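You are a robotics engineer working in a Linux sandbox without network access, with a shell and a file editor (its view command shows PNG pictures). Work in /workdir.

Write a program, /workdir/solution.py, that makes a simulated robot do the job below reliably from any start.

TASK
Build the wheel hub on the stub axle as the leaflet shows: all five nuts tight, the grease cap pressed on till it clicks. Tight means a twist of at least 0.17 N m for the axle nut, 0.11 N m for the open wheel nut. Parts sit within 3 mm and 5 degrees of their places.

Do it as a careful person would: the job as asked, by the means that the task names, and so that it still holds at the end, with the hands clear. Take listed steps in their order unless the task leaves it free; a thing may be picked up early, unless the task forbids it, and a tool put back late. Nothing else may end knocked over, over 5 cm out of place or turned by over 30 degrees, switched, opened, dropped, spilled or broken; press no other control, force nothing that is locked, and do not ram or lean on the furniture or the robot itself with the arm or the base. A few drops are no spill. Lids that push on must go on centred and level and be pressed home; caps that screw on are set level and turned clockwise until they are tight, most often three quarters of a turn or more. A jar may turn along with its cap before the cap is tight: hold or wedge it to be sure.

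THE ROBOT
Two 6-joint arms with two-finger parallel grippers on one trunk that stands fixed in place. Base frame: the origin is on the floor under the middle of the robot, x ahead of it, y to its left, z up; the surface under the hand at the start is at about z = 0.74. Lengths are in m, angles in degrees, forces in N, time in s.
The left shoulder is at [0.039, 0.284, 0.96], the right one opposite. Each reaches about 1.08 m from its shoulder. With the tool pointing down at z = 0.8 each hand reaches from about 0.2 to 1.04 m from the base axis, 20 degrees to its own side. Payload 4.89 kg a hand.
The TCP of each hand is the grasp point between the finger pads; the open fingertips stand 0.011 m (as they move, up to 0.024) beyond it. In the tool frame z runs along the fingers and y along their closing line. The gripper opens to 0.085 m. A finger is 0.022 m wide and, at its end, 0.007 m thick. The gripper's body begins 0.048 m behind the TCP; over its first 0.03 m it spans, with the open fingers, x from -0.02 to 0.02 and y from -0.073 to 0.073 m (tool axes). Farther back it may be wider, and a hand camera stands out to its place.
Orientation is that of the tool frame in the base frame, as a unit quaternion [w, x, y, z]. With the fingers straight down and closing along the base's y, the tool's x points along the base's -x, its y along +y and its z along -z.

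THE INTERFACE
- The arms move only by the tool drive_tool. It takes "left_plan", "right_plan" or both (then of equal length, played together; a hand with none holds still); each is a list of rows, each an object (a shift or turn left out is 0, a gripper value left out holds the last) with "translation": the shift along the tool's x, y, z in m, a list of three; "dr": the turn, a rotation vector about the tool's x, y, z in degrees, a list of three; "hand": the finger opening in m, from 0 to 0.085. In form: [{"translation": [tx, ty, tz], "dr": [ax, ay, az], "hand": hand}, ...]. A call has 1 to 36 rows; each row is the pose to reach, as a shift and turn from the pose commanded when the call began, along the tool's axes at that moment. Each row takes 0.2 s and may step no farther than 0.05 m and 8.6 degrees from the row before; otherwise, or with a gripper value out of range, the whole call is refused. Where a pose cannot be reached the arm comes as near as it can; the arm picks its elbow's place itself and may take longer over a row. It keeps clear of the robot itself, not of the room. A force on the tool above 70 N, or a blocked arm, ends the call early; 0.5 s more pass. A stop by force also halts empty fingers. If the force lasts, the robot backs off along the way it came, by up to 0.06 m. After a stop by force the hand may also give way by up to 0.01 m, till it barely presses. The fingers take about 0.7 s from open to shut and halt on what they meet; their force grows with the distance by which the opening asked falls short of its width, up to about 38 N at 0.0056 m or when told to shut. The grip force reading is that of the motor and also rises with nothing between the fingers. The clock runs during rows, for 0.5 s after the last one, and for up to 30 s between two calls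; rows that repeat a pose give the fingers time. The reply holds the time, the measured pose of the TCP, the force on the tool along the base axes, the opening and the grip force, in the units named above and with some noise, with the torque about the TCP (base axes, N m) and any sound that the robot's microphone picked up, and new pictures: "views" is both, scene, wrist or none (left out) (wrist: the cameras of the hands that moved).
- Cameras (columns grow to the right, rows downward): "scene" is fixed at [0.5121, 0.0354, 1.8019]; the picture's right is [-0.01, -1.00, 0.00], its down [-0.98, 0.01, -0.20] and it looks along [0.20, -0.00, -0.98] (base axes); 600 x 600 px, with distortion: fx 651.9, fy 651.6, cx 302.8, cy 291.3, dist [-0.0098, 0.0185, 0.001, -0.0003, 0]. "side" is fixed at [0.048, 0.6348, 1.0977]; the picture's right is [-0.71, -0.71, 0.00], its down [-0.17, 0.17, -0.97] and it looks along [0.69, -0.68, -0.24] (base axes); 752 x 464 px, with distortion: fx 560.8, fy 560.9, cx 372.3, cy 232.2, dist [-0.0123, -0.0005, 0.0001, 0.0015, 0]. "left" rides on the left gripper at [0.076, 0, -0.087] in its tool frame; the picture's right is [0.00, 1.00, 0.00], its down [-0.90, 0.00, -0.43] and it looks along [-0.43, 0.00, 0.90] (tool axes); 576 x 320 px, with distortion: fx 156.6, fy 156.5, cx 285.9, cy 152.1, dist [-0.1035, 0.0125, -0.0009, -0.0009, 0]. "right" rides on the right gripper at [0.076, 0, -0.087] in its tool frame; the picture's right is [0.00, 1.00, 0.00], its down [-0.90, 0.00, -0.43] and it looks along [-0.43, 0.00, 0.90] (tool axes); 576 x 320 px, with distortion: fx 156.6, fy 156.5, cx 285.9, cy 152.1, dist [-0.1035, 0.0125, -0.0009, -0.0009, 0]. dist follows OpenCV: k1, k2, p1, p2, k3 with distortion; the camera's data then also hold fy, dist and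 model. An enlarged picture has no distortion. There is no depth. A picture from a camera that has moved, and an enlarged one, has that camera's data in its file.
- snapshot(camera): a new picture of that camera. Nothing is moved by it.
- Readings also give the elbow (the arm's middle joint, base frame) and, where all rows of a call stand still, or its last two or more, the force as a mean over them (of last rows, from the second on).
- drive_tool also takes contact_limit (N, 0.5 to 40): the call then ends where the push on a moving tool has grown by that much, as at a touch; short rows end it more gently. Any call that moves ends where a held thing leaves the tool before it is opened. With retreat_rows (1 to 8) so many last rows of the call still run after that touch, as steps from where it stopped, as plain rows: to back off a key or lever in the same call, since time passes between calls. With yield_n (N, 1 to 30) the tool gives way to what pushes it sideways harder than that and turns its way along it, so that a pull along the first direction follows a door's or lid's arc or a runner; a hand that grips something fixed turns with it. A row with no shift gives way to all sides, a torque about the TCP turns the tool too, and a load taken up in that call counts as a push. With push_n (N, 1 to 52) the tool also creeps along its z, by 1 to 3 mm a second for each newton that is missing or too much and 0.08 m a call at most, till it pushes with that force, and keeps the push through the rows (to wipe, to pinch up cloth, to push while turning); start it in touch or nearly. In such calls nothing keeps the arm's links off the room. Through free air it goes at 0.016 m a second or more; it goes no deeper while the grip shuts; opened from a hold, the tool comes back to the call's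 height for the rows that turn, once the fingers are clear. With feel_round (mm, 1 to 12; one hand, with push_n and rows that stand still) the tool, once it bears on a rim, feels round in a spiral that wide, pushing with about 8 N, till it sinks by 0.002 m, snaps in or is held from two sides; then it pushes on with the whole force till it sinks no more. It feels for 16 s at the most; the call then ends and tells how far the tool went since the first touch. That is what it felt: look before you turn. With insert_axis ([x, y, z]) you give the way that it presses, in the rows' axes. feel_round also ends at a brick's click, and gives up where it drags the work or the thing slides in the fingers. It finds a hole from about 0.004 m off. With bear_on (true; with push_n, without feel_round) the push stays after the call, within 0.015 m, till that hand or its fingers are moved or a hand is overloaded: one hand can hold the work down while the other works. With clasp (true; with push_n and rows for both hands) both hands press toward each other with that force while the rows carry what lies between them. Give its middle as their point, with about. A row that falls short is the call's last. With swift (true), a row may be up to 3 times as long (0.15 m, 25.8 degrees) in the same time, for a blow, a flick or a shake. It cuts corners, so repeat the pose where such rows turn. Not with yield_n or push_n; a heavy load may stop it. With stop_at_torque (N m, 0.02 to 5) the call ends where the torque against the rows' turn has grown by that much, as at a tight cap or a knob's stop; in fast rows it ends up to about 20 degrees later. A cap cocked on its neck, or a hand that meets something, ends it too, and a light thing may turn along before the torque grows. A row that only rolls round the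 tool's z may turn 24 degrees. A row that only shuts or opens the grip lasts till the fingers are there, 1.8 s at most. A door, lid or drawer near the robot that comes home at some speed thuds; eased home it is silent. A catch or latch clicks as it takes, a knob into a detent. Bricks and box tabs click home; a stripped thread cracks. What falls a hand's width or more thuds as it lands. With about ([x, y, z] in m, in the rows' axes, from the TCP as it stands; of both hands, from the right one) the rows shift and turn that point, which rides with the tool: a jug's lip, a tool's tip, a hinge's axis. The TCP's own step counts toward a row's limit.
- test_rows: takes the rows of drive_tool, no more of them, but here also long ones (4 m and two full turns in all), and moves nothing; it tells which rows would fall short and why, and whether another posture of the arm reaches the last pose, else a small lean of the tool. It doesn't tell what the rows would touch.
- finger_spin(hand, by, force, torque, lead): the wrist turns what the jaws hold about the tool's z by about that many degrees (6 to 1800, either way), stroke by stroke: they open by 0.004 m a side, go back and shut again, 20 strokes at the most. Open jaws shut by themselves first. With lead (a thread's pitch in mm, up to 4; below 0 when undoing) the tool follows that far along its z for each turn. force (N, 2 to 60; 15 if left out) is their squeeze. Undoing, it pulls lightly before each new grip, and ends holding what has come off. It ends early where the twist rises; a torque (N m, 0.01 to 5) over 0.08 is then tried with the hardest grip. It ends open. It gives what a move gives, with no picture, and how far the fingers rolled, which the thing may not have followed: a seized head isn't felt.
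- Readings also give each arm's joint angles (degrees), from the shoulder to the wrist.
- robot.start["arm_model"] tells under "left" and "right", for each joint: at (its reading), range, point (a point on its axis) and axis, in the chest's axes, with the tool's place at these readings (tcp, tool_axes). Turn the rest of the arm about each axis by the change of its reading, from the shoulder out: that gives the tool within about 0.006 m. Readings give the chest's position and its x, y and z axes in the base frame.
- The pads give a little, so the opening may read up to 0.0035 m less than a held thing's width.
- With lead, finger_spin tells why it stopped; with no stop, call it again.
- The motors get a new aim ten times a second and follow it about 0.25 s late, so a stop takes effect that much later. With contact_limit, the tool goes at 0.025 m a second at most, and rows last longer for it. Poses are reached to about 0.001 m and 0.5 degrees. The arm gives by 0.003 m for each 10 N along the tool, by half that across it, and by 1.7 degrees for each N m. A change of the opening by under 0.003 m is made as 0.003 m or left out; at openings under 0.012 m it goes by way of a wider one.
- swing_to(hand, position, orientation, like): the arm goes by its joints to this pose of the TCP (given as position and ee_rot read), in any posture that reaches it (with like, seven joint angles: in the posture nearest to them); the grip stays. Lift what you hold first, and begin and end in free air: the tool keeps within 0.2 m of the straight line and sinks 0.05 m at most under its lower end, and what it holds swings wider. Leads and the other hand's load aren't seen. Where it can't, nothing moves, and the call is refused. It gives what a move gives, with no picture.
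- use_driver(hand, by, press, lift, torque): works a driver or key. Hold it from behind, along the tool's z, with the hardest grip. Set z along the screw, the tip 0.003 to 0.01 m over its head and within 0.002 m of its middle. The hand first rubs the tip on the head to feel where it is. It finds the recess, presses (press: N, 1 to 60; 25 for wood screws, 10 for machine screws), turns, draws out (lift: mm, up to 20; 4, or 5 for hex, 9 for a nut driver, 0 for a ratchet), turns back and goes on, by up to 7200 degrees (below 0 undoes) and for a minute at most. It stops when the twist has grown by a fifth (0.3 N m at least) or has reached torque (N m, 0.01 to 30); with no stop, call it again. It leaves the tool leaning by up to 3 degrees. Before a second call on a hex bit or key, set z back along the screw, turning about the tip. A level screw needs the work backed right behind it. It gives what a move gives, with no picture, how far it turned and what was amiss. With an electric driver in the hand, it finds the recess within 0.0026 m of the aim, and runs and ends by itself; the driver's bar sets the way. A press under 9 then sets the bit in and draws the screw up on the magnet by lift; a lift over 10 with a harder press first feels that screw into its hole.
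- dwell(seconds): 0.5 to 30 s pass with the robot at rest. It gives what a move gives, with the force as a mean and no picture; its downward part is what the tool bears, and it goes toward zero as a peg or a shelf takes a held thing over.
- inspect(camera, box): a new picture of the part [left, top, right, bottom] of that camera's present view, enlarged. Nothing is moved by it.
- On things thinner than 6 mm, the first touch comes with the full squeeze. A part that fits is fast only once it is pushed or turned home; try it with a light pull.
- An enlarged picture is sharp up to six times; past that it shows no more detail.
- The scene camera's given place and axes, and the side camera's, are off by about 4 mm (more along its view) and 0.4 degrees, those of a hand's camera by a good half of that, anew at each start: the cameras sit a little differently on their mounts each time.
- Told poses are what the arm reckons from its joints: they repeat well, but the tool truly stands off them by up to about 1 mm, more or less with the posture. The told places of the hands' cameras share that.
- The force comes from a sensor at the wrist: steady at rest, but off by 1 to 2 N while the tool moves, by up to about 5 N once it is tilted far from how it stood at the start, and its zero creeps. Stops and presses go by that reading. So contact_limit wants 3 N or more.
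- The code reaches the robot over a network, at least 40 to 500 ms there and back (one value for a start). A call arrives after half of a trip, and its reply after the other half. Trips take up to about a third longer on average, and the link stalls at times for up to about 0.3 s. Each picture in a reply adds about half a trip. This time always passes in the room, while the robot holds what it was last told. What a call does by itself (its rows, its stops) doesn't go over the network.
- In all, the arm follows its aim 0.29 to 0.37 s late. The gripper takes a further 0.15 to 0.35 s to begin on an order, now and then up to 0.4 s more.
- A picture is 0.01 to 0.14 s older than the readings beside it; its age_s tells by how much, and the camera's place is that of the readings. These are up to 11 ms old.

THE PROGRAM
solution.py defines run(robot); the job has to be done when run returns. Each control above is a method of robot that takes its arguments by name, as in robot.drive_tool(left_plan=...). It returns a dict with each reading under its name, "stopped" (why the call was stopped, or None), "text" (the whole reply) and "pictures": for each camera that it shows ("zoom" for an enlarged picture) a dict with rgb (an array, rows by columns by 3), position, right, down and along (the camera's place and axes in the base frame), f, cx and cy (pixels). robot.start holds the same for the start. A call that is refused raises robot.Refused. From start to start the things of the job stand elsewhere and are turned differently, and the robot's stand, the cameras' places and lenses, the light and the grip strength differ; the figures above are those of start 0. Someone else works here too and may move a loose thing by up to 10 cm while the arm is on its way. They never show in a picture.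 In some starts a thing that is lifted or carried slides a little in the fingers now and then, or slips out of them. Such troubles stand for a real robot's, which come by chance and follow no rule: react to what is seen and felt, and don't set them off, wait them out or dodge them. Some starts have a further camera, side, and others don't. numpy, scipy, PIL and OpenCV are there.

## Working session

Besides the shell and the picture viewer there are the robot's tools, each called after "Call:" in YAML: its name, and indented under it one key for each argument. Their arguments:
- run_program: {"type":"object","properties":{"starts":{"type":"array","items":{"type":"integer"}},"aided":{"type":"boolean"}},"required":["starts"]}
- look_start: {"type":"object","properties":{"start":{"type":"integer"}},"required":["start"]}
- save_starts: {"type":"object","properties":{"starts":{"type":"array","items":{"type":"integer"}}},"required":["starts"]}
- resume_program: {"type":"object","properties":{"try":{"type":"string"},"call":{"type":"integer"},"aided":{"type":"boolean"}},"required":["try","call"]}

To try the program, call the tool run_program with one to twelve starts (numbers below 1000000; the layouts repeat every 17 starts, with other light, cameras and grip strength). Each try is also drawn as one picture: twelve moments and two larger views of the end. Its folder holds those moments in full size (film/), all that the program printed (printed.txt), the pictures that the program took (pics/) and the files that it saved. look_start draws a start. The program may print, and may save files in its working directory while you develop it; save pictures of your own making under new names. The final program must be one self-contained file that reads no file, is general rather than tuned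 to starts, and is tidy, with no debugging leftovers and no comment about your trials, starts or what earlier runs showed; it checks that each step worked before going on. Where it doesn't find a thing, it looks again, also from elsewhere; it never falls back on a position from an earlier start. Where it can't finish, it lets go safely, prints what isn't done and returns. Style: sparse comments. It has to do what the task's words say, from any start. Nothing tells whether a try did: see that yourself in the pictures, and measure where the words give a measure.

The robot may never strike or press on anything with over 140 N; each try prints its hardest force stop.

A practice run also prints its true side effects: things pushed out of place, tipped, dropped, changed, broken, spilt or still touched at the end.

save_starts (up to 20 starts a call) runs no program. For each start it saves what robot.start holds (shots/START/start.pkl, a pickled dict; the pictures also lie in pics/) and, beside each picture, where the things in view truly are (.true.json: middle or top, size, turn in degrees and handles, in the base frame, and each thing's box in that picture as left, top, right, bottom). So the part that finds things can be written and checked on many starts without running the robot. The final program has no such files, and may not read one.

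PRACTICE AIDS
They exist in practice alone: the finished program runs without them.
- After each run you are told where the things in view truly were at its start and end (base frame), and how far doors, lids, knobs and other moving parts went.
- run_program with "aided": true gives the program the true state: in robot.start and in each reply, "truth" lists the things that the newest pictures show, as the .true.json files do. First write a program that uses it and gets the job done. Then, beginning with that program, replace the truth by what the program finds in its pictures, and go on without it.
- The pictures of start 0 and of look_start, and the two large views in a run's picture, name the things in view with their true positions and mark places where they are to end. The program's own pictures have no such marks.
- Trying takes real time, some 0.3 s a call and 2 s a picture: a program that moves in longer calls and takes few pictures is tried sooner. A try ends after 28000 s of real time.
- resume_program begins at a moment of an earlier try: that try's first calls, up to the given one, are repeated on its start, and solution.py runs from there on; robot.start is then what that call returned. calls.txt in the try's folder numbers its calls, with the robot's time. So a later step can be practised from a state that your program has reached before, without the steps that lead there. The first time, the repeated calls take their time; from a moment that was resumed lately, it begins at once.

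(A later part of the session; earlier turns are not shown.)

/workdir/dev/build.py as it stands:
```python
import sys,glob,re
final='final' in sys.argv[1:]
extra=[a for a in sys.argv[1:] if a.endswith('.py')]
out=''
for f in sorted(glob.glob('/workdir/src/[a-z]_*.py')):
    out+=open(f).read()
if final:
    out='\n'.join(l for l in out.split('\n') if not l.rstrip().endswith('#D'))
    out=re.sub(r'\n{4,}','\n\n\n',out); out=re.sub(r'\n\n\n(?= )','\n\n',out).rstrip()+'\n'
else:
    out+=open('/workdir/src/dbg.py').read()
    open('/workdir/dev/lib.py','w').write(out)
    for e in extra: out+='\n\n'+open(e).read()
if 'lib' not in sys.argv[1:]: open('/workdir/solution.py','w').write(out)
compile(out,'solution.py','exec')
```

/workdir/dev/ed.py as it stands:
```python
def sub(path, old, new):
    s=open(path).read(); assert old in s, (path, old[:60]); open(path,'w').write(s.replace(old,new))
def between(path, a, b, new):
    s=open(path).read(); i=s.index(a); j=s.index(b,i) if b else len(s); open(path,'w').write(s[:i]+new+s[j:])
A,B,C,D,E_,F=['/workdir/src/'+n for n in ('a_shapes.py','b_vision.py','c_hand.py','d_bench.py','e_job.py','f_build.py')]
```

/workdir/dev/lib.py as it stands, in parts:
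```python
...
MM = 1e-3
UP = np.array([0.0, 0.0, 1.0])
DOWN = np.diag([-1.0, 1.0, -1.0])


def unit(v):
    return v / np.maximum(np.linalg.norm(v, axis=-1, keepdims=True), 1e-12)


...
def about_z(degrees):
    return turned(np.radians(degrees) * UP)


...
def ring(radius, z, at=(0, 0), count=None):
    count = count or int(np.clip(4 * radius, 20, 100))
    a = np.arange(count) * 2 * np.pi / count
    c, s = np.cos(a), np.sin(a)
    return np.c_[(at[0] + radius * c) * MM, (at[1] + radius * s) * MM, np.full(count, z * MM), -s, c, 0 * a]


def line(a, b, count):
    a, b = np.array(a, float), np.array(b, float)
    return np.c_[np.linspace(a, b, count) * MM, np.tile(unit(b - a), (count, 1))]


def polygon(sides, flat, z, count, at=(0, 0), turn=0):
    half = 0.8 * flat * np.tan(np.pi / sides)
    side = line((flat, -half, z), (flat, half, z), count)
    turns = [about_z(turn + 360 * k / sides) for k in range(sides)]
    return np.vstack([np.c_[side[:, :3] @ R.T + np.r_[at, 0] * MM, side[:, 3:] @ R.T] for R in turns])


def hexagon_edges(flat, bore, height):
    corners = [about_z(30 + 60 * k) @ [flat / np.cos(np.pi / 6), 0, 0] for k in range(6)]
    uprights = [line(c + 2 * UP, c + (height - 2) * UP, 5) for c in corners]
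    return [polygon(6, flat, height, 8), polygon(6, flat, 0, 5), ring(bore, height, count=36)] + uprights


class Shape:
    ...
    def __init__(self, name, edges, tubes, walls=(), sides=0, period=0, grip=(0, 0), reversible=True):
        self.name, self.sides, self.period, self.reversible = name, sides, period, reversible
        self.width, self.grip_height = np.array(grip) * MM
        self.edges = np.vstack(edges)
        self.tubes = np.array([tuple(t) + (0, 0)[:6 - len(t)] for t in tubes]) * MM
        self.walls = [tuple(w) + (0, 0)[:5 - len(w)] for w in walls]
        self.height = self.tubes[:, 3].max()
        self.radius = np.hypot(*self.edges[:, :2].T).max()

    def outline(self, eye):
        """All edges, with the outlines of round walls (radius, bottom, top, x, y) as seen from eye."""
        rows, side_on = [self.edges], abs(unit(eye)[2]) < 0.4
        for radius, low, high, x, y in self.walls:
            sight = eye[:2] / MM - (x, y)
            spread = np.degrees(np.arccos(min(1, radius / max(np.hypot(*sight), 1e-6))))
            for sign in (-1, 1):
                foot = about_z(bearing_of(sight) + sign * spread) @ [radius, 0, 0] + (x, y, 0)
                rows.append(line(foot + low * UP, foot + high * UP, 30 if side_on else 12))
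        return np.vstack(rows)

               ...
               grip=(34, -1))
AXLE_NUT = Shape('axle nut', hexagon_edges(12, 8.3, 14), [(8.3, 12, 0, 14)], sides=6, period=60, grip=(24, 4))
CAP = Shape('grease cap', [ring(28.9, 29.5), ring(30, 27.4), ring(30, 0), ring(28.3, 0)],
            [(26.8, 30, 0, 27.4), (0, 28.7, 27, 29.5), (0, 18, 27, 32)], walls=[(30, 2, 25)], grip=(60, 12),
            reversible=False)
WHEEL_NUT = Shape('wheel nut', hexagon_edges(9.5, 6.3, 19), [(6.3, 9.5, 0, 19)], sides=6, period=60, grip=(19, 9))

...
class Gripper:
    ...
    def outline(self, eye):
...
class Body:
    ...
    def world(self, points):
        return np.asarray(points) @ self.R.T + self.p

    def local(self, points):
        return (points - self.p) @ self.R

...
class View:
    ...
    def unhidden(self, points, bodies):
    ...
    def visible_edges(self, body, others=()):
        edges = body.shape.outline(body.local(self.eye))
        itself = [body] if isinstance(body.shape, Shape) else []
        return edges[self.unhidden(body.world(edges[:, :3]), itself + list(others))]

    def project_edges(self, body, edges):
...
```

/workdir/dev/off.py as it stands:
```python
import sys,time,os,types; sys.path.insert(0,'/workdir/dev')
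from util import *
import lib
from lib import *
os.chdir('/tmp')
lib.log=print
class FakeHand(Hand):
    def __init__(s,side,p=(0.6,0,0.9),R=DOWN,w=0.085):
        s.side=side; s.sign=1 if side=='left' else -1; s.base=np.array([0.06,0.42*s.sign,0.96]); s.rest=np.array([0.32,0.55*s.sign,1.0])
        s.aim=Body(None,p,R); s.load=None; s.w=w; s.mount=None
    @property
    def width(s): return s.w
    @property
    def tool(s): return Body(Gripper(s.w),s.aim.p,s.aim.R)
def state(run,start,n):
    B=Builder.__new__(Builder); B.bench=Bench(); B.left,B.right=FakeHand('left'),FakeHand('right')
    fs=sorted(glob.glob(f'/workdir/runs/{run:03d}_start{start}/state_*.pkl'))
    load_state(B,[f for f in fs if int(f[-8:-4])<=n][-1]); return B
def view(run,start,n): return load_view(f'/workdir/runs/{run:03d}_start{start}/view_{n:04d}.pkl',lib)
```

```bash
cd /workdir && rm -rf src_old5 && cp -r src src_old5 && python3 - <<'E'
import sys; sys.path.insert(0,'dev')
from ed import *
sub(A,"""    corners = [about_z(30 + 60 * k) @ [flat / np.cos(np.pi / 6), 0, 0] for k in range(6)]
    uprights = [line(c + 2 * UP, c + (height - 2) * UP, 5) for c in corners]
    return [polygon(6, flat, height, 8), polygon(6, flat, 0, 5), ring(bore, height, count=36)] + uprights
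""","""    return [polygon(6, flat, height, 8), polygon(6, flat, 0, 5), ring(bore, height, count=36)]
""")
sub(A,'''        """All edges, with the outlines of round walls (radius, bottom, top, x, y) as seen from eye."""
        rows, side_on = [self.edges], abs(unit(eye)[2]) < 0.4
''','''        """All edges, with those of the flats and the outlines of round walls (radius, bottom, top, x, y) from eye."""
        rows, side_on = [self.edges], abs(unit(eye)[2]) < SIDE_ON
        if self.sides == 6:
            for k in range(6):
                foot = about_z(30 + 60 * k) @ [self.width / MM / np.sqrt(3), 0, 0]
                rows.append(line(foot + 2 * UP, foot + (self.height / MM - 2) * UP, 14 if side_on else 5))
''')
sub(A,"DOWN = np.diag([-1.0, 1.0, -1.0])\n","DOWN = np.diag([-1.0, 1.0, -1.0])\nSIDE_ON = 0.4\n")
sub(A,"self.radius = np.hypot(*self.edges[:, :2].T).max()","self.radius = self.width / np.sqrt(3) if sides == 6 else np.hypot(*self.edges[:, :2].T).max()")
sub(B,'''        edges = body.shape.outline(body.local(self.eye))
        itself = [body] if isinstance(body.shape, Shape) else []
        return edges[self.unhidden(body.world(edges[:, :3]), itself + list(others))]
''','''        """The edge points in sight; those of an end face that is seen as a line are thinned out."""
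        eye, solid = body.local(self.eye), isinstance(body.shape, Shape)
        edges = body.shape.outline(eye)
        edges = edges[self.unhidden(body.world(edges[:, :3]), [body] * solid + list(others))]
        if solid and abs(unit(eye)[2]) < SIDE_ON:
            across = unit(np.cross(UP, eye))
            cells = np.c_[np.round(edges[:, :3] @ across / (1.5 * MM)), edges[:, 2]]
            edges = edges[np.sort(np.unique(cells, axis=0, return_index=True)[1])]
        return edges
''')
E
python3 dev/build.py lib && time python3 /tmp/t9.py /tmp/a.png "19:3:get out" "19:7:again" "19:5:get out" "19:5:again"
```

```text
real	1m12.669s
user	1m56.893s
sys	0m1.229s
```

View /tmp/a.png

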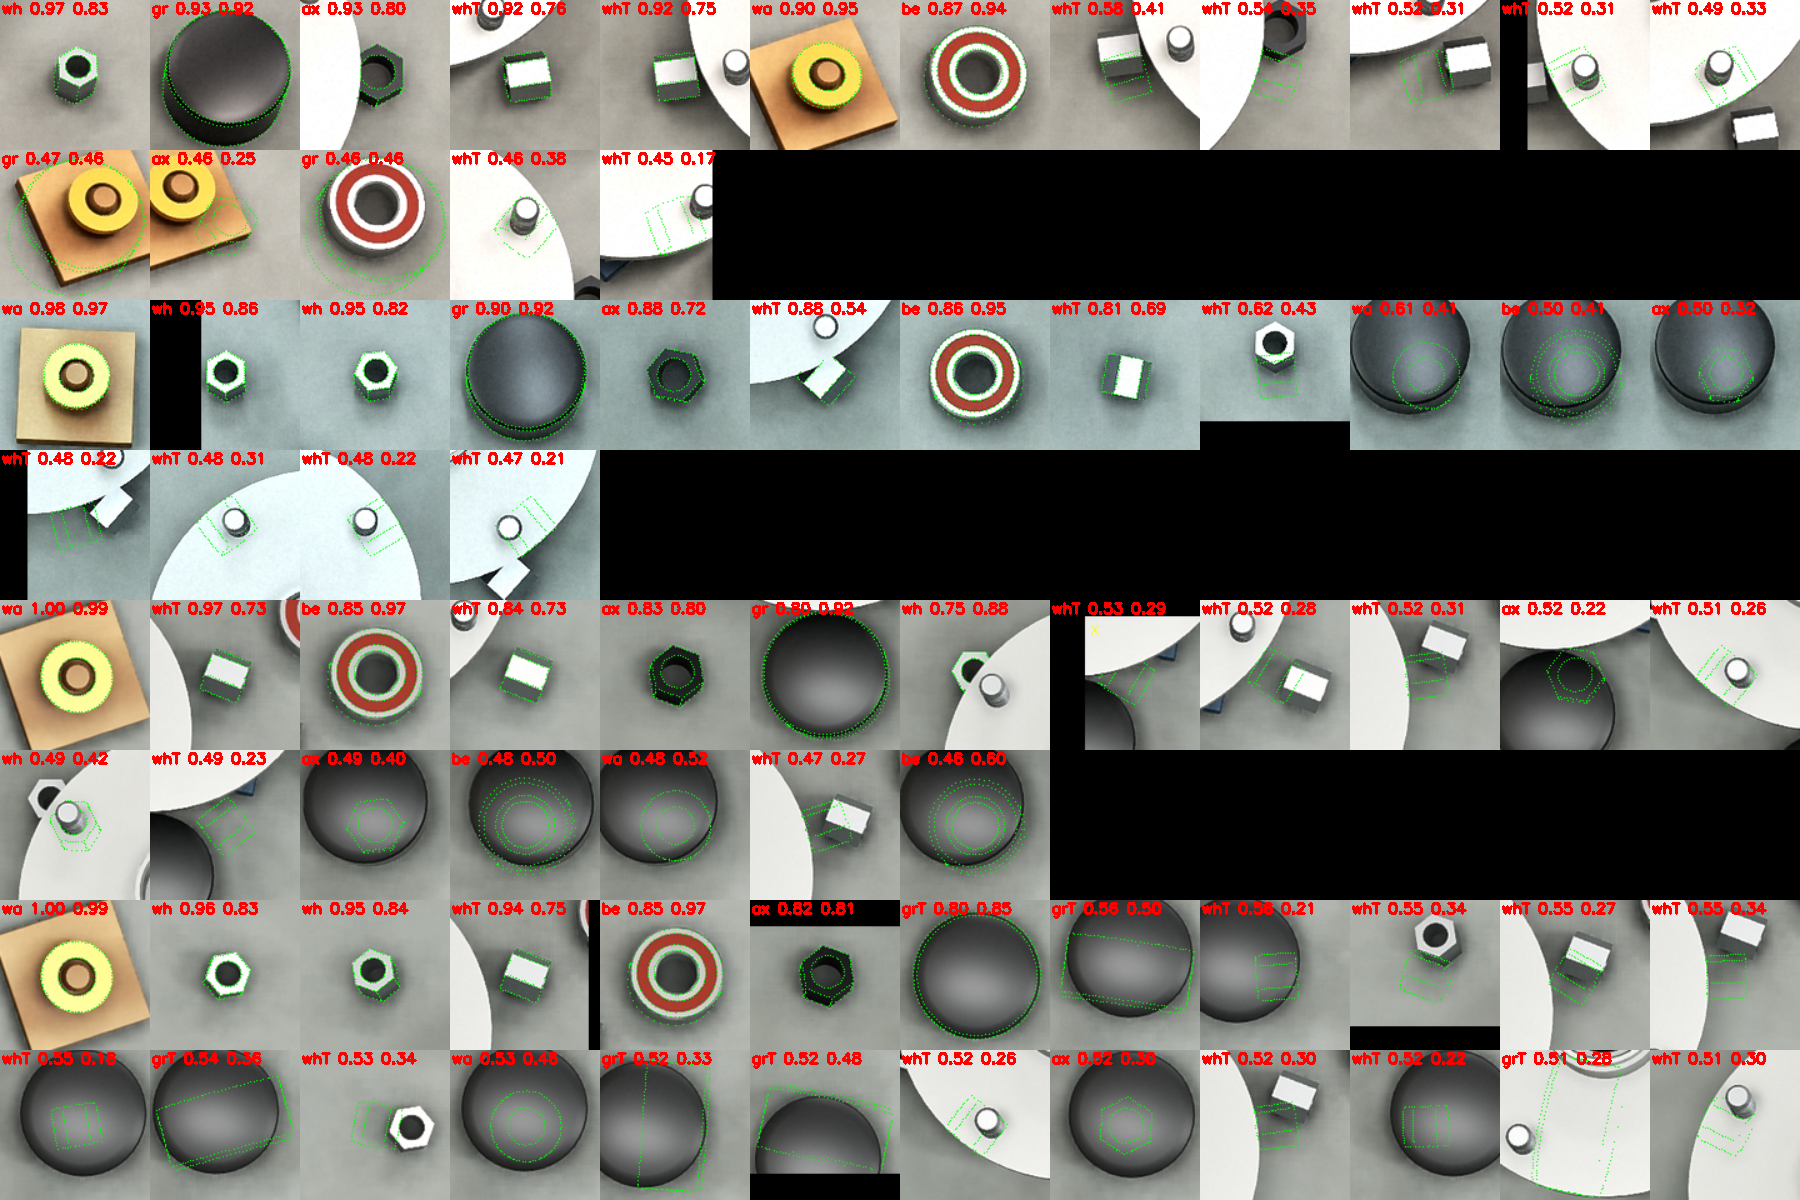

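```bash
cd /workdir && (python3 dev/surv.py 16:1:100 15:33:294 15:40:341 18:41 18:42 18:43 > /tmp/s1.txt 2>&1 &  python3 dev/surv.py 18:44 18:45 18:46 18:47 18:48 > /tmp/s2.txt 2>&1; wait); cat /tmp/s1.txt /tmp/s2.txt | sed 's/wheel nut/wn/g; s/bearing/be/g; s/grease cap/cap/g; s/axle nut/an/g'
```

```text
16 1 106 37s 189 MB stock hub(865,427,739 0.82) peg(724,-262,739 1.00) washer(729,-270,747 0.96) cap(659,40,739 0.90) wn(808,-118,739 0.97) wn(682,-55,739 0.96) wn(884,-119,739 0.95) an(781,-7,739 0.92) be(716,-120,739 0.88) wn(682,195,739 0.92) be(915,9,739 0.80) spacer(768,-45,739 T 0.68)
16 1 125 37s 194 MB stock hub(865,427,739 0.82) peg(724,-262,739 1.00) cap(659,40,739 0.91) washer(729,-270,747 0.96) wn(808,-118,739 0.97) wn(682,-55,739 0.96) wn(884,-119,739 0.95) an(781,-7,739 0.92) be(716,-120,739 0.88) wn(682,195,739 0.92) be(915,9,739 0.80) spacer(768,-45,739 T 0.66)
16 1 144 36s 197 MB stock hub(865,427,739 0.82) peg(724,-262,739 1.00) cap(659,40,739 0.91) washer(729,-270,747 0.96) wn(808,-118,739 0.97) wn(682,-55,739 0.96) wn(884,-119,739 0.95) an(781,-7,739 0.92) be(716,-120,739 0.87) wn(682,195,739 0.92) be(915,9,739 0.80) spacer(768,-45,739 T 0.67)
15 33 313 25s 288 MB stock peg(756,-196,739 0.91) wn(906,-89,739 0.94) wn(717,-296,739 T 0.93) wn(988,8,739 0.92)
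15 40 361 32s 288 MB stock peg(674,-173,738 1.00) wn(920,9,738 0.95) wn(985,39,738 0.95) wn(661,147,738 0.92) wn(750,-5,738 0.92) cap(655,-47,738 T 0.68)
18 41 25 37s 288 MB stock peg(614,-274,740 1.00) hub(650,341,740 0.82) washer(618,-275,748 1.00) spacer(713,-221,740 0.97) cap(926,-259,740 0.90) wn(622,-170,740 0.95) wn(588,-18,740 0.94) wn(746,194,740 0.93) an(853,51,740 0.91) wn(549,-65,740 0.88) be(814,208,740 0.82) be(748,-88,740 0.82)
18 41 99 31s 288 MB stock hub(650,341,740 0.82) peg(614,-274,740 0.99) washer(618,-275,748 1.00) cap(926,-259,740 0.90) wn(622,-170,740 0.95) wn(588,-18,740 0.94) an(853,51,740 0.90) wn(804,193,740 0.91) be(748,-88,740 0.83) wn(549,-65,740 0.87)
18 42 26 42s 288 MB stock hub(725,402,740 0.82) peg(674,-112,740 0.98) washer(674,-110,748 1.00) spacer(864,75,740 0.99) cap(945,-170,740 0.92) wn(926,312,740 0.98) an(761,57,740 0.97) wn(1007,213,740 0.97) wn(976,104,740 0.95) wn(776,138,740 0.93) be(923,185,740 0.86) be(654,-13,740 0.82)
18 43 25 35s 288 MB stock hub(686,317,739 0.85) peg(751,-146,739 1.00) washer(755,-147,747 1.00) spacer(830,55,739 0.98) cap(817,-64,739 0.91) wn(614,126,739 0.97) wn(631,-195,739 0.96) an(620,185,739 0.95) wn(768,-280,739 0.95) be(732,-61,739 0.89) wn(611,73,739 0.93) be(653,-115,739 0.84)
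18 44 22 34s 222 MB stock hub(796,453,740 0.88) peg(571,-138,740 0.92) washer(572,-141,748 1.00) cap(983,-17,740 0.92) wn(673,73,740 0.97) spacer(605,303,740 0.95) wn(629,115,740 0.94) an(661,8,740 0.92) wn(670,-92,740 0.92) wn(564,238,740 0.92) be(791,78,740 0.82) be(901,-136,740 0.73)
18 44 46 33s 222 MB stock hub(796,453,740 0.87) washer(572,-141,740 1.00) peg(571,-138,740 0.91) cap(983,-17,740 0.89) wn(673,73,740 0.97) spacer(605,303,740 0.95) wn(629,115,740 0.94) an(661,8,740 0.92) wn(670,-92,740 0.93) wn(564,238,740 0.92) be(795,65,740 0.76) be(901,-136,740 0.72)
18 45 21 35s 222 MB stock hub(818,223,739 0.83) washer(660,-288,739 1.00) peg(657,-283,739 0.88) wn(808,-53,739 0.97) wn(589,-213,739 0.93) wn(891,-122,739 0.93) wn(903,-224,739 0.92) an(717,-128,739 0.91) spacer(1028,-148,739 0.88) cap(675,-35,739 0.81) be(654,41,739 0.82) be(840,-259,739 0.77)
18 45 71 36s 222 MB stock hub(817,223,739 0.83) washer(660,-288,739 1.00) spacer(643,-124,739 0.99) peg(657,-283,739 0.89) wn(808,-53,739 0.97) wn(891,-122,739 0.94) wn(589,-213,739 0.93) wn(903,-224,739 0.92) cap(729,-29,739 0.85) an(717,-128,739 0.91) be(840,-259,739 0.76)
18 46 22 36s 222 MB stock hub(831,393,739 0.83) washer(772,-85,739 1.00) cap(796,-225,739 0.93) peg(768,-82,739 0.87) wn(682,37,739 0.97) an(685,-59,739 0.94) wn(623,98,739 0.95) wn(846,82,739 0.95) spacer(611,291,739 0.94) wn(903,-121,739 0.94) be(775,4,739 0.89) be(914,239,739 0.81)
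18 47 25 32s 232 MB stock hub(602,153,739 0.85) peg(567,-150,739 1.00) washer(571,-148,747 1.00) cap(718,-300,739 0.91) wn(861,54,739 0.97) wn(849,-139,739 0.97) wn(638,-19,739 0.97) an(760,12,739 0.92) spacer(835,131,739 0.91) wn(683,-163,739 0.89) be(567,-28,739 0.81) be(885,-41,739 0.75)
18 47 114 26s 303 MB stock peg(567,-150,739 1.00) washer(571,-148,747 1.00) cap(718,-300,739 0.91) wn(638,-19,739 0.97) wn(861,54,739 0.97) wn(849,-139,739 0.97) an(759,13,739 0.94) wn(683,-163,739 0.89) be(885,-47,739 0.78)
18 47 321 23s 303 MB stock peg(567,-150,739 0.94) wn(861,54,739 0.98) wn(849,-139,739 0.97) wn(638,-19,739 0.97) wn(688,-118,739 T 0.80)
18 47 469 20s 303 MB stock peg(567,-150,739 0.94) wn(841,-102,739 T 0.94)
18 47 516 20s 304 MB stock peg(567,-150,739 0.95) wn(783,-97,739 T 0.98)
18 48 25 28s 304 MB stock hub(847,459,739 0.85) washer(660,-176,739 0.99) cap(717,29,739 0.89) wn(678,227,739 0.97) peg(657,-175,739 0.85) wn(704,-105,739 0.96) wn(900,-247,739 0.96) wn(851,-62,739 0.94) spacer(898,193,739 0.90) be(787,-140,739 0.82) an(746,-241,739 0.86) be(896,47,739 0.78)
18 48 162 13s 304 MB stock washer(660,-176,739 0.99) cap(686,-14,739 0.90) peg(657,-175,739 0.85) wn(704,-105,739 0.96) wn(900,-247,739 0.96) wn(640,254,739 0.95) wn(851,-62,739 0.94) be(740,-141,739 0.85) an(746,-241,739 0.86)
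18 48 366 13s 304 MB stock wn(900,-247,739 0.96) peg(657,-175,739 0.83) wn(851,-62,739 0.94) wn(728,-67,739 T 0.92)
18 48 413 8s 304 MB stock wn(900,-247,739 0.96) peg(657,-175,739 0.83) wn(851,-62,739 0.94) wn(679,-120,739 0.92)
```

```bash
cd /workdir && python3 dev/build.py && tail -5 solution.py | cut -c1-150 && df -h /workdir | tail -1 && du -sh runs
```

```text
    s = pickle.load(open(path, 'rb')); b = B.bench
    b.level, b.extent, b.axle, b.leaflet = s['level'], s['extent'], _unpack(s['axle']), _unpack(s['leaflet'])
    b.loose, b.fitted, B.scene_error = [_unpack(x) for x in s['loose']], [_unpack(x) for x in s['fitted']], s['err']
    if hasattr(B, 'left'):
        for h, (m, l) in zip((B.left, B.right), s['hands']): h.mount, h.load = _unpack(m), _unpack(l)
/dev/vda        252G  7.8G   74G  10% /
6.3G	runs
```

Call:
run_program:
  starts: [53,54,55,56,57,58,59,60,61,62,63,64]

```text
start 53: the program ran to its end; ended at 1786 s after 474 calls; force stops 0; side effects: none; picture: runs/020_start53/film.png
truly, at the start (base frame, m): sealed bearing middle [0.928, 0.181, 0.747], turned -179.0 degrees; sealed bearing middle [0.698, 0.003, 0.747], turned -154.0 degrees; spacer tube middle [0.619, 0.144, 0.751], turned 158.0 degrees; wheel hub middle [0.821, 0.406, 0.766], turned -109.0 degrees; thrust washer middle [0.716, -0.088, 0.759], turned -70.0 degrees; axle nut middle [0.921, 0.1, 0.747], turned -87.0 degrees; grease cap middle [0.848, -0.037, 0.756], turned -107.0 degrees; open wheel nut middle [0.694, 0.249, 0.749], turned 129.0 degrees; open wheel nut middle [0.936, -0.184, 0.749], turned -29.0 degrees; open wheel nut middle [0.729, -0.206, 0.749], turned -121.0 degrees; open wheel nut middle [0.838, -0.152, 0.749], turned 177.0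 degrees; washer peg middle [0.716, -0.088, 0.751], turned -70.0 degrees
truly, at the end (base frame, m): sealed bearing middle [0.77, 0.15, 0.823], turned 171.0 degrees; sealed bearing middle [0.77, 0.15, 0.787], turned -151.0 degrees; spacer tube middle [0.77, 0.15, 0.805], turned 153.0 degrees; wheel hub middle [0.77, 0.15, 0.806], turned -147.0 degrees; thrust washer middle [0.77, 0.15, 0.832], turned -108.0 degrees; axle nut middle [0.77, 0.15, 0.84], turned -141.0 degrees; grease cap middle [0.77, 0.15, 0.84], turned -104.0 degrees; open wheel nut middle [0.839, 0.135, 0.813], turned 140.0 degrees; open wheel nut middle [0.756, 0.081, 0.813], turned -70.0 degrees; open wheel nut middle [0.702, 0.164, 0.813], turned -101.0 degrees; open wheel nut middle [0.785, 0.218, 0.813], turned 110.0 degrees
setback: the bearing is not where it was seen

start 54: the program ran to its end; ended at 1419 s after 336 calls; force stops 0; side effects: none; picture: runs/020_start54/film.png
truly, at the start (base frame, m): sealed bearing middle [0.843, 0.19, 0.747], turned -146.0 degrees; sealed bearing middle [0.601, 0.021, 0.747], turned -19.0 degrees; spacer tube middle [0.695, 0.095, 0.751], turned -20.0 degrees; wheel hub middle [0.724, 0.459, 0.766], turned 153.0 degrees; thrust washer middle [0.716, -0.181, 0.759], turned -109.0 degrees; axle nut middle [0.585, -0.08, 0.747], turned -141.0 degrees; grease cap middle [0.781, 0.054, 0.756], turned -54.0 degrees; open wheel nut middle [0.554, -0.162, 0.749], turned 158.0 degrees; open wheel nut middle [0.584, 0.222, 0.749], turned -111.0 degrees; open wheel nut middle [0.85, -0.049, 0.749], turned -67.0 degrees; open wheel nut middle [0.747, -0.107, 0.749], turned 170.0 degrees; washer peg middle [0.716, -0.181, 0.751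], turned -109.0 degrees
truly, at the end (base frame, m): sealed bearing middle [0.72, 0.2, 0.787], turned -145.0 degrees; sealed bearing middle [0.72, 0.2, 0.823], turned -14.0 degrees; spacer tube middle [0.72, 0.199, 0.805], turned 9.0 degrees; wheel hub middle [0.72, 0.2, 0.806], turned 129.0 degrees; thrust washer middle [0.72, 0.2, 0.832], turned -102.0 degrees; axle nut middle [0.72, 0.2, 0.84], turned -136.0 degrees; grease cap middle [0.72, 0.2, 0.84], turned -48.0 degrees; open wheel nut middle [0.728, 0.269, 0.813], turned -64.0 degrees; open wheel nut middle [0.79, 0.193, 0.813], turned -95.0 degrees; open wheel nut middle [0.713, 0.13, 0.813], turned -125.0 degrees; open wheel nut middle [0.651, 0.207, 0.813], turned -155.0 degrees

start 55: the program ran to its end; ended at 1646 s after 445 calls; force stops 0; side effects: none; picture: runs/020_start55/film.png
truly, at the start (base frame, m): sealed bearing middle [0.784, 0.072, 0.747], turned 154.0 degrees; sealed bearing middle [0.782, -0.135, 0.747], turned 26.0 degrees; spacer tube middle [0.696, -0.314, 0.751], turned 90.0 degrees; wheel hub middle [0.641, 0.377, 0.766], turned -52.0 degrees; thrust washer middle [0.565, -0.291, 0.759], turned -68.0 degrees; axle nut middle [0.76, -0.295, 0.747], turned -22.0 degrees; grease cap middle [0.562, -0.035, 0.756], turned 156.0 degrees; open wheel nut middle [0.849, -0.203, 0.749], turned 78.0 degrees; open wheel nut middle [0.694, -0.053, 0.749], turned -48.0 degrees; open wheel nut middle [0.771, -0.008, 0.749], turned -51.0 degrees; open wheel nut middle [0.949, -0.223, 0.749], turned -37.0 degrees; washer peg middle [0.565, -0.291, 0.751], turned -68.0 degrees; leaflet middle [0.948, 0.188, 0.873], turned -92.0 degrees
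truly, at the end (base frame, m): sealed bearing middle [0.67, 0.1, 0.787], turned 173.0 degrees; sealed bearing middle [0.67, 0.1, 0.823], turned 39.0 degrees; spacer tube middle [0.67, 0.1, 0.805], turned 110.0 degrees; wheel hub middle [0.67, 0.1, 0.806], turned -87.0 degrees; thrust washer middle [0.67, 0.1, 0.831], turned -25.0 degrees; axle nut middle [0.67, 0.1, 0.84], turned -101.0 degrees; grease cap middle [0.67, 0.1, 0.84], turned 154.0 degrees; open wheel nut middle [0.718, 0.151, 0.813], turned 139.0 degrees; open wheel nut middle [0.619, 0.147, 0.813], turned -151.0 degrees; open wheel nut middle [0.722, 0.052, 0.813], turned -70.0 degrees; open wheel nut middle [0.623, 0.048, 0.813], turned 20.0 degrees; washer peg middle [0.565, -0.291, 0.751], turned -68.0 degrees
setback: the hub slipped out of the fingers

start 56: the program ran to its end; ended at 1425 s after 397 calls; force stops 0; side effects: none; picture: runs/020_start56/film.png
truly, at the start (base frame, m): sealed bearing middle [0.816, 0.014, 0.747], turned 54.0 degrees; sealed bearing middle [0.586, 0.214, 0.747], turned -115.0 degrees; spacer tube middle [0.576, 0.037, 0.751], turned -177.0 degrees; wheel hub middle [0.8, 0.366, 0.766], turned 125.0 degrees; thrust washer middle [0.591, -0.136, 0.759], turned -62.0 degrees; axle nut middle [0.924, 0.01, 0.747], turned -130.0 degrees; grease cap middle [0.894, -0.193, 0.756], turned -36.0 degrees; open wheel nut middle [0.723, -0.001, 0.749], turned 23.0 degrees; open wheel nut middle [0.596, -0.06, 0.749], turned 6.0 degrees; open wheel nut middle [0.928, -0.085, 0.749], turned 162.0 degrees; open wheel nut middle [0.771, -0.299, 0.749], turned -147.0 degrees; washer peg middle [0.591, -0.136, 0.751], turned -62.0 degrees
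truly, at the end (base frame, m): sealed bearing middle [0.72, 0.15, 0.823], turned 61.0 degrees; sealed bearing middle [0.72, 0.15, 0.787], turned -118.0 degrees; spacer tube middle [0.72, 0.15, 0.805], turned -172.0 degrees; wheel hub middle [0.721, 0.15, 0.806], turned 96.0 degrees; thrust washer middle [0.72, 0.149, 0.832], turned -22.0 degrees; axle nut middle [0.72, 0.15, 0.84], turned -142.0 degrees; grease cap middle [0.721, 0.15, 0.84], turned -32.0 degrees; open wheel nut middle [0.776, 0.106, 0.813], turned 52.0 degrees; open wheel nut middle [0.666, 0.193, 0.813], turned -8.0 degrees; open wheel nut middle [0.765, 0.204, 0.813], turned -97.0 degrees; open wheel nut middle [0.677, 0.095, 0.813], turned -97.0 degrees

start 57: the program ran to its end; ended at 1761 s after 495 calls; force stops 0; side effects: none; picture: runs/020_start57/film.png
truly, at the start (base frame, m): sealed bearing middle [0.668, 0.014, 0.747], turned 1.0 degrees; sealed bearing middle [0.785, -0.069, 0.747], turned -174.0 degrees; spacer tube middle [0.935, 0.234, 0.751], turned -112.0 degrees; wheel hub middle [0.728, 0.318, 0.766], turned -158.0 degrees; thrust washer middle [0.676, -0.171, 0.759], turned -70.0 degrees; axle nut middle [0.847, -0.026, 0.747], turned -108.0 degrees; grease cap middle [0.919, -0.1, 0.756], turned 97.0 degrees; open wheel nut middle [0.985, 0.041, 0.749], turned 129.0 degrees; open wheel nut middle [0.88, 0.038, 0.749], turned -22.0 degrees; open wheel nut middle [0.92, 0.011, 0.749], turned 15.0 degrees; open wheel nut middle [0.701, 0.153, 0.749], turned -168.0 degrees; washer peg middle [0.676, -0.171, 0.751], turned -70.0 degrees
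truly, at the end (base frame, m): sealed bearing middle [0.82, 0.15, 0.787], turned 7.0 degrees; sealed bearing middle [0.82, 0.15, 0.823], turned -177.0 degrees; spacer tube middle [0.82, 0.15, 0.805], turned -121.0 degrees; wheel hub middle [0.821, 0.15, 0.806], turned 178.0 degrees; thrust washer middle [0.82, 0.149, 0.831], turned -30.0 degrees; axle nut middle [0.82, 0.15, 0.84], turned -97.0 degrees; grease cap middle [0.821, 0.15, 0.84], turned 47.0 degrees; open wheel nut middle [0.77, 0.102, 0.813], turned -165.0 degrees; open wheel nut middle [0.869, 0.099, 0.813], turned -74.0 degrees; open wheel nut middle [0.872, 0.198, 0.813], turned 74.0 degrees; open wheel nut middle [0.773, 0.201, 0.813], turned 164.0 degrees
setback: the grease cap is not where it was seen

start 58: the program ran to its end; ended at 1595 s after 414 calls; force stops 0; side effects: none; picture: runs/020_start58/film.png
truly, at the start (base frame, m): sealed bearing middle [0.815, 0.211, 0.747], turned 76.0 degrees; sealed bearing middle [0.748, -0.088, 0.747], turned 128.0 degrees; spacer tube middle [0.712, -0.222, 0.751], turned 111.0 degrees; wheel hub middle [0.65, 0.344, 0.766], turned 88.0 degrees; thrust washer middle [0.613, -0.275, 0.759], turned -101.0 degrees; axle nut middle [0.854, 0.052, 0.747], turned -109.0 degrees; grease cap middle [0.926, -0.259, 0.756], turned 87.0 degrees; open wheel nut middle [0.747, 0.196, 0.749], turned 72.0 degrees; open wheel nut middle [0.548, -0.065, 0.749], turned 148.0 degrees; open wheel nut middle [0.587, -0.018, 0.749], turned 59.0 degrees; open wheel nut middle [0.621, -0.171, 0.749], turned 29.0 degrees; washer peg middle [0.613, -0.275, 0.751], turned -101.0 degrees
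truly, at the end (base frame, m): sealed bearing middle [0.72, 0.1, 0.787], turned 65.0 degrees; sealed bearing middle [0.72, 0.1, 0.823], turned 122.0 degrees; spacer tube middle [0.72, 0.1, 0.805], turned 117.0 degrees; wheel hub middle [0.72, 0.1, 0.806], turned 53.0 degrees; thrust washer middle [0.72, 0.1, 0.831], turned -126.0 degrees; axle nut middle [0.72, 0.1, 0.84], turned -161.0 degrees; grease cap middle [0.72, 0.1, 0.84], turned 75.0 degrees; open wheel nut middle [0.651, 0.09, 0.813], turned 160.0 degrees; open wheel nut middle [0.73, 0.031, 0.813], turned 130.0 degrees; open wheel nut middle [0.789, 0.11, 0.813], turned 101.0 degrees; open wheel nut middle [0.71, 0.169, 0.813], turned 9.0 degrees

start 59: the program ran to its end; ended at 1646 s after 519 calls; force stops 0; side effects: none; picture: runs/020_start59/film.png
truly, at the start (base frame, m): sealed bearing middle [0.653, -0.013, 0.747], turned 37.0 degrees; sealed bearing middle [0.923, 0.186, 0.747], turned 43.0 degrees; spacer tube middle [0.864, 0.075, 0.751], turned 177.0 degrees; wheel hub middle [0.726, 0.403, 0.766], turned -78.0 degrees; thrust washer middle [0.673, -0.112, 0.759], turned -99.0 degrees; axle nut middle [0.761, 0.058, 0.747], turned 5.0 degrees; grease cap middle [0.945, -0.17, 0.756], turned 33.0 degrees; open wheel nut middle [1.008, 0.214, 0.749], turned 87.0 degrees; open wheel nut middle [0.775, 0.139, 0.749], turned -130.0 degrees; open wheel nut middle [0.927, 0.313, 0.749], turned 153.0 degrees; open wheel nut middle [0.977, 0.105, 0.749], turned 46.0 degrees; washer peg middle [0.673, -0.112, 0.751], turned -99.0 degrees
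truly, at the end (base frame, m): sealed bearing middle [0.82, 0.25, 0.787], turned 48.0 degrees; sealed bearing middle [0.82, 0.25, 0.823], turned 26.0 degrees; spacer tube middle [0.82, 0.25, 0.805], turned 169.0 degrees; wheel hub middle [0.821, 0.25, 0.806], turned -109.0 degrees; thrust washer middle [0.82, 0.25, 0.831], turned -130.0 degrees; axle nut middle [0.82, 0.25, 0.84], turned -47.0 degrees; grease cap middle [0.821, 0.25, 0.84], turned 58.0 degrees; open wheel nut middle [0.851, 0.187, 0.813], turned 87.0 degrees; open wheel nut middle [0.758, 0.22, 0.813], turned -62.0 degrees; open wheel nut middle [0.884, 0.281, 0.813], turned -178.0 degrees; open wheel nut middle [0.79, 0.313, 0.813], turned -33.0 degrees
setback: the bearing is not where it was seen

start 60: the program ran to its end; ended at 969 s after 450 calls; force stops 0; side effects: none; picture: runs/020_start60/film.png
truly, at the start (base frame, m): sealed bearing middle [0.651, -0.113, 0.747], turned -54.0 degrees; sealed bearing middle [0.729, -0.059, 0.747], turned -85.0 degrees; spacer tube middle [0.828, 0.056, 0.751], turned -89.0 degrees; wheel hub middle [0.685, 0.317, 0.766], turned 175.0 degrees; thrust washer middle [0.748, -0.144, 0.759], turned -94.0 degrees; axle nut middle [0.62, 0.187, 0.747], turned 118.0 degrees; grease cap middle [0.815, -0.063, 0.756], turned 174.0 degrees; open wheel nut middle [0.61, 0.075, 0.749], turned -161.0 degrees; open wheel nut middle [0.613, 0.128, 0.749], turned -143.0 degrees; open wheel nut middle [0.764, -0.278, 0.749], turned 92.0 degrees; open wheel nut middle [0.628, -0.193, 0.749], turned -43.0 degrees; washer peg middle [0.748, -0.144, 0.751], turned -94.0 degrees
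truly, at the end (base frame, m): sealed bearing middle [0.72, 0.1, 0.787], turned -40.0 degrees; sealed bearing middle [0.754, 0.002, 0.747], turned -82.0 degrees; spacer tube middle [0.72, 0.1, 0.805], turned -105.0 degrees; wheel hub middle [0.72, 0.1, 0.806], turned 160.0 degrees; thrust washer middle [0.748, -0.144, 0.759], turned -94.0 degrees; axle nut middle [0.62, 0.187, 0.747], turned 118.0 degrees; grease cap middle [0.815, -0.063, 0.756], turned 174.0 degrees; open wheel nut middle [0.565, 0.059, 0.749], turned -130.0 degrees; open wheel nut middle [0.566, 0.149, 0.749], turned -110.0 degrees; open wheel nut middle [0.764, -0.278, 0.749], turned 92.0 degrees; open wheel nut middle [0.628, -0.193, 0.749], turned -43.0 degrees
setback: the fingers did not close squarely on the bearing
setback: neither hand gets at the bearing
setback: neither hand gets at the bearing
setback: the bearing is not where it was seen
setback: neither hand gets at the bearing
setback: neither hand gets at the bearing
setback: the bearing is not where it was seen
setback: neither hand gets at the bearing
setback: neither hand gets at the bearing
setback: the bearing is not where it was seen
Not done: outer bearing, washer, axle nut, grease cap, wheel nut 1, wheel nut 2, wheel nut 3, wheel nut 4 (the bearing is not where it was seen).

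start 61: the program ran to its end; ended at 1583 s after 418 calls; force stops 0; side effects: none; picture: runs/020_start61/film.png
truly, at the start (base frame, m): sealed bearing middle [0.899, -0.13, 0.747], turned 52.0 degrees; sealed bearing middle [0.791, 0.081, 0.747], turned -62.0 degrees; spacer tube middle [0.606, 0.304, 0.751], turned -5.0 degrees; wheel hub middle [0.796, 0.452, 0.766], turned -175.0 degrees; thrust washer middle [0.573, -0.133, 0.759], turned -128.0 degrees; axle nut middle [0.662, 0.011, 0.747], turned -158.0 degrees; grease cap middle [0.981, -0.013, 0.756], turned 20.0 degrees; open wheel nut middle [0.566, 0.239, 0.749], turned 55.0 degrees; open wheel nut middle [0.63, 0.117, 0.749], turned -103.0 degrees; open wheel nut middle [0.674, 0.076, 0.749], turned -21.0 degrees; open wheel nut middle [0.671, -0.087, 0.749], turned 63.0 degrees; washer peg middle [0.573, -0.133, 0.751], turned -128.0 degrees
truly, at the end (base frame, m): sealed bearing middle [0.72, 0.25, 0.823], turned 80.0 degrees; sealed bearing middle [0.72, 0.25, 0.787], turned -59.0 degrees; spacer tube middle [0.72, 0.25, 0.805], turned -15.0 degrees; wheel hub middle [0.721, 0.25, 0.806], turned 156.0 degrees; thrust washer middle [0.72, 0.251, 0.831], turned -108.0 degrees; axle nut middle [0.72, 0.25, 0.84], turned 152.0 degrees; grease cap middle [0.721, 0.25, 0.84], turned 3.0 degrees; open wheel nut middle [0.655, 0.224, 0.813], turned 53.0 degrees; open wheel nut middle [0.786, 0.275, 0.813], turned -67.0 degrees; open wheel nut middle [0.746, 0.185, 0.813], turned -37.0 degrees; open wheel nut middle [0.695, 0.315, 0.813], turned 22.0 degrees
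setback: the bearing slipped out of the fingers

start 62: the program ran to its end; ended at 1603 s after 427 calls; force stops 0; side effects: none; picture: runs/020_start62/film.png
truly, at the start (base frame, m): sealed bearing middle [0.838, -0.256, 0.747], turned 176.0 degrees; sealed bearing middle [0.654, 0.043, 0.747], turned -109.0 degrees; spacer tube middle [1.025, -0.146, 0.751], turned 54.0 degrees; wheel hub middle [0.817, 0.223, 0.766], turned 65.0 degrees; thrust washer middle [0.657, -0.28, 0.759], turned -122.0 degrees; axle nut middle [0.717, -0.125, 0.747], turned 104.0 degrees; grease cap middle [0.676, -0.033, 0.756], turned 88.0 degrees; open wheel nut middle [0.808, -0.051, 0.749], turned -108.0 degrees; open wheel nut middle [0.89, -0.119, 0.749], turned 41.0 degrees; open wheel nut middle [0.901, -0.221, 0.749], turned 12.0 degrees; open wheel nut middle [0.589, -0.21, 0.749], turned -97.0 degrees; washer peg middle [0.657, -0.28, 0.751], turned -122.0 degrees
truly, at the end (base frame, m): sealed bearing middle [0.77, 0.1, 0.823], turned 180.0 degrees; sealed bearing middle [0.77, 0.1, 0.787], turned -106.0 degrees; spacer tube middle [0.77, 0.1, 0.805], turned 42.0 degrees; wheel hub middle [0.77, 0.1, 0.806], turned 35.0 degrees; thrust washer middle [0.77, 0.1, 0.831], turned -126.0 degrees; axle nut middle [0.77, 0.1, 0.84], turned 79.0 degrees; grease cap middle [0.77, 0.1, 0.84], turned 60.0 degrees; open wheel nut middle [0.702, 0.112, 0.813], turned 152.0 degrees; open wheel nut middle [0.783, 0.169, 0.813], turned -9.0 degrees; open wheel nut middle [0.758, 0.031, 0.813], turned -67.0 degrees; open wheel nut middle [0.839, 0.088, 0.813], turned -98.0 degrees

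start 63: the program ran to its end; ended at 1572 s after 401 calls; force stops 0; side effects: none; picture: runs/020_start63/film.png
truly, at the start (base frame, m): sealed bearing middle [0.914, 0.24, 0.747], turned 113.0 degrees; sealed bearing middle [0.776, 0.006, 0.747], turned -105.0 degrees; spacer tube middle [0.613, 0.292, 0.751], turned 38.0 degrees; wheel hub middle [0.832, 0.393, 0.766], turned -171.0 degrees; thrust washer middle [0.768, -0.079, 0.759], turned -89.0 degrees; axle nut middle [0.686, -0.057, 0.747], turned -97.0 degrees; grease cap middle [0.797, -0.222, 0.756], turned 100.0 degrees; open wheel nut middle [0.846, 0.083, 0.749], turned -134.0 degrees; open wheel nut middle [0.683, 0.038, 0.749], turned -118.0 degrees; open wheel nut middle [0.624, 0.1, 0.749], turned -149.0 degrees; open wheel nut middle [0.903, -0.119, 0.749], turned -113.0 degrees; washer peg middle [0.768, -0.079, 0.751], turned -89.0 degrees
truly, at the end (base frame, m): sealed bearing middle [0.77, 0.2, 0.787], turned 113.0 degrees; sealed bearing middle [0.77, 0.2, 0.823], turned -100.0 degrees; spacer tube middle [0.77, 0.2, 0.805], turned 25.0 degrees; wheel hub middle [0.77, 0.2, 0.806], turned 166.0 degrees; thrust washer middle [0.77, 0.2, 0.831], turned -103.0 degrees; axle nut middle [0.77, 0.2, 0.84], turned -150.0 degrees; grease cap middle [0.77, 0.2, 0.84], turned 108.0 degrees; open wheel nut middle [0.83, 0.236, 0.813], turned 122.0 degrees; open wheel nut middle [0.806, 0.14, 0.813], turned -147.0 degrees; open wheel nut middle [0.734, 0.26, 0.813], turned -147.0 degrees; open wheel nut middle [0.71, 0.164, 0.813], turned -118.0 degrees
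setback: the wheel nut slipped out of the fingers

start 64: the program ran to its end; ended at 1456 s after 438 calls; force stops 0; side effects: none; picture: runs/020_start64/film.png
truly, at the start (base frame, m): sealed bearing middle [0.567, -0.028, 0.747], turned 81.0 degrees; sealed bearing middle [0.887, -0.04, 0.747], turned 99.0 degrees; spacer tube middle [0.835, 0.132, 0.751], turned -117.0 degrees; wheel hub middle [0.602, 0.153, 0.766], turned 122.0 degrees; thrust washer middle [0.568, -0.15, 0.759], turned -83.0 degrees; axle nut middle [0.76, 0.014, 0.747], turned -14.0 degrees; grease cap middle [0.72, -0.3, 0.756], turned -134.0 degrees; open wheel nut middle [0.685, -0.162, 0.749], turned -122.0 degrees; open wheel nut middle [0.862, 0.056, 0.749], turned -92.0 degrees; open wheel nut middle [0.639, -0.018, 0.749], turned 102.0 degrees; open wheel nut middle [0.851, -0.138, 0.749], turned 19.0 degrees; washer peg middle [0.568, -0.15, 0.751], turned -83.0 degrees
truly, at the end (base frame, m): sealed bearing middle [0.72, 0.15, 0.787], turned 96.0 degrees; sealed bearing middle [0.72, 0.15, 0.823], turned 107.0 degrees; spacer tube middle [0.72, 0.15, 0.805], turned -105.0 degrees; wheel hub middle [0.721, 0.15, 0.806], turned 109.0 degrees; thrust washer middle [0.72, 0.149, 0.831], turned -30.0 degrees; axle nut middle [0.72, 0.15, 0.84], turned -33.0 degrees; grease cap middle [0.721, 0.15, 0.84], turned -115.0 degrees; open wheel nut middle [0.752, 0.212, 0.813], turned -25.0 degrees; open wheel nut middle [0.783, 0.119, 0.813], turned -115.0 degrees; open wheel nut middle [0.658, 0.181, 0.813], turned 125.0 degrees; open wheel nut middle [0.689, 0.087, 0.813], turned 95.0 degrees
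setback: the wheel nut is not where it was seen
```

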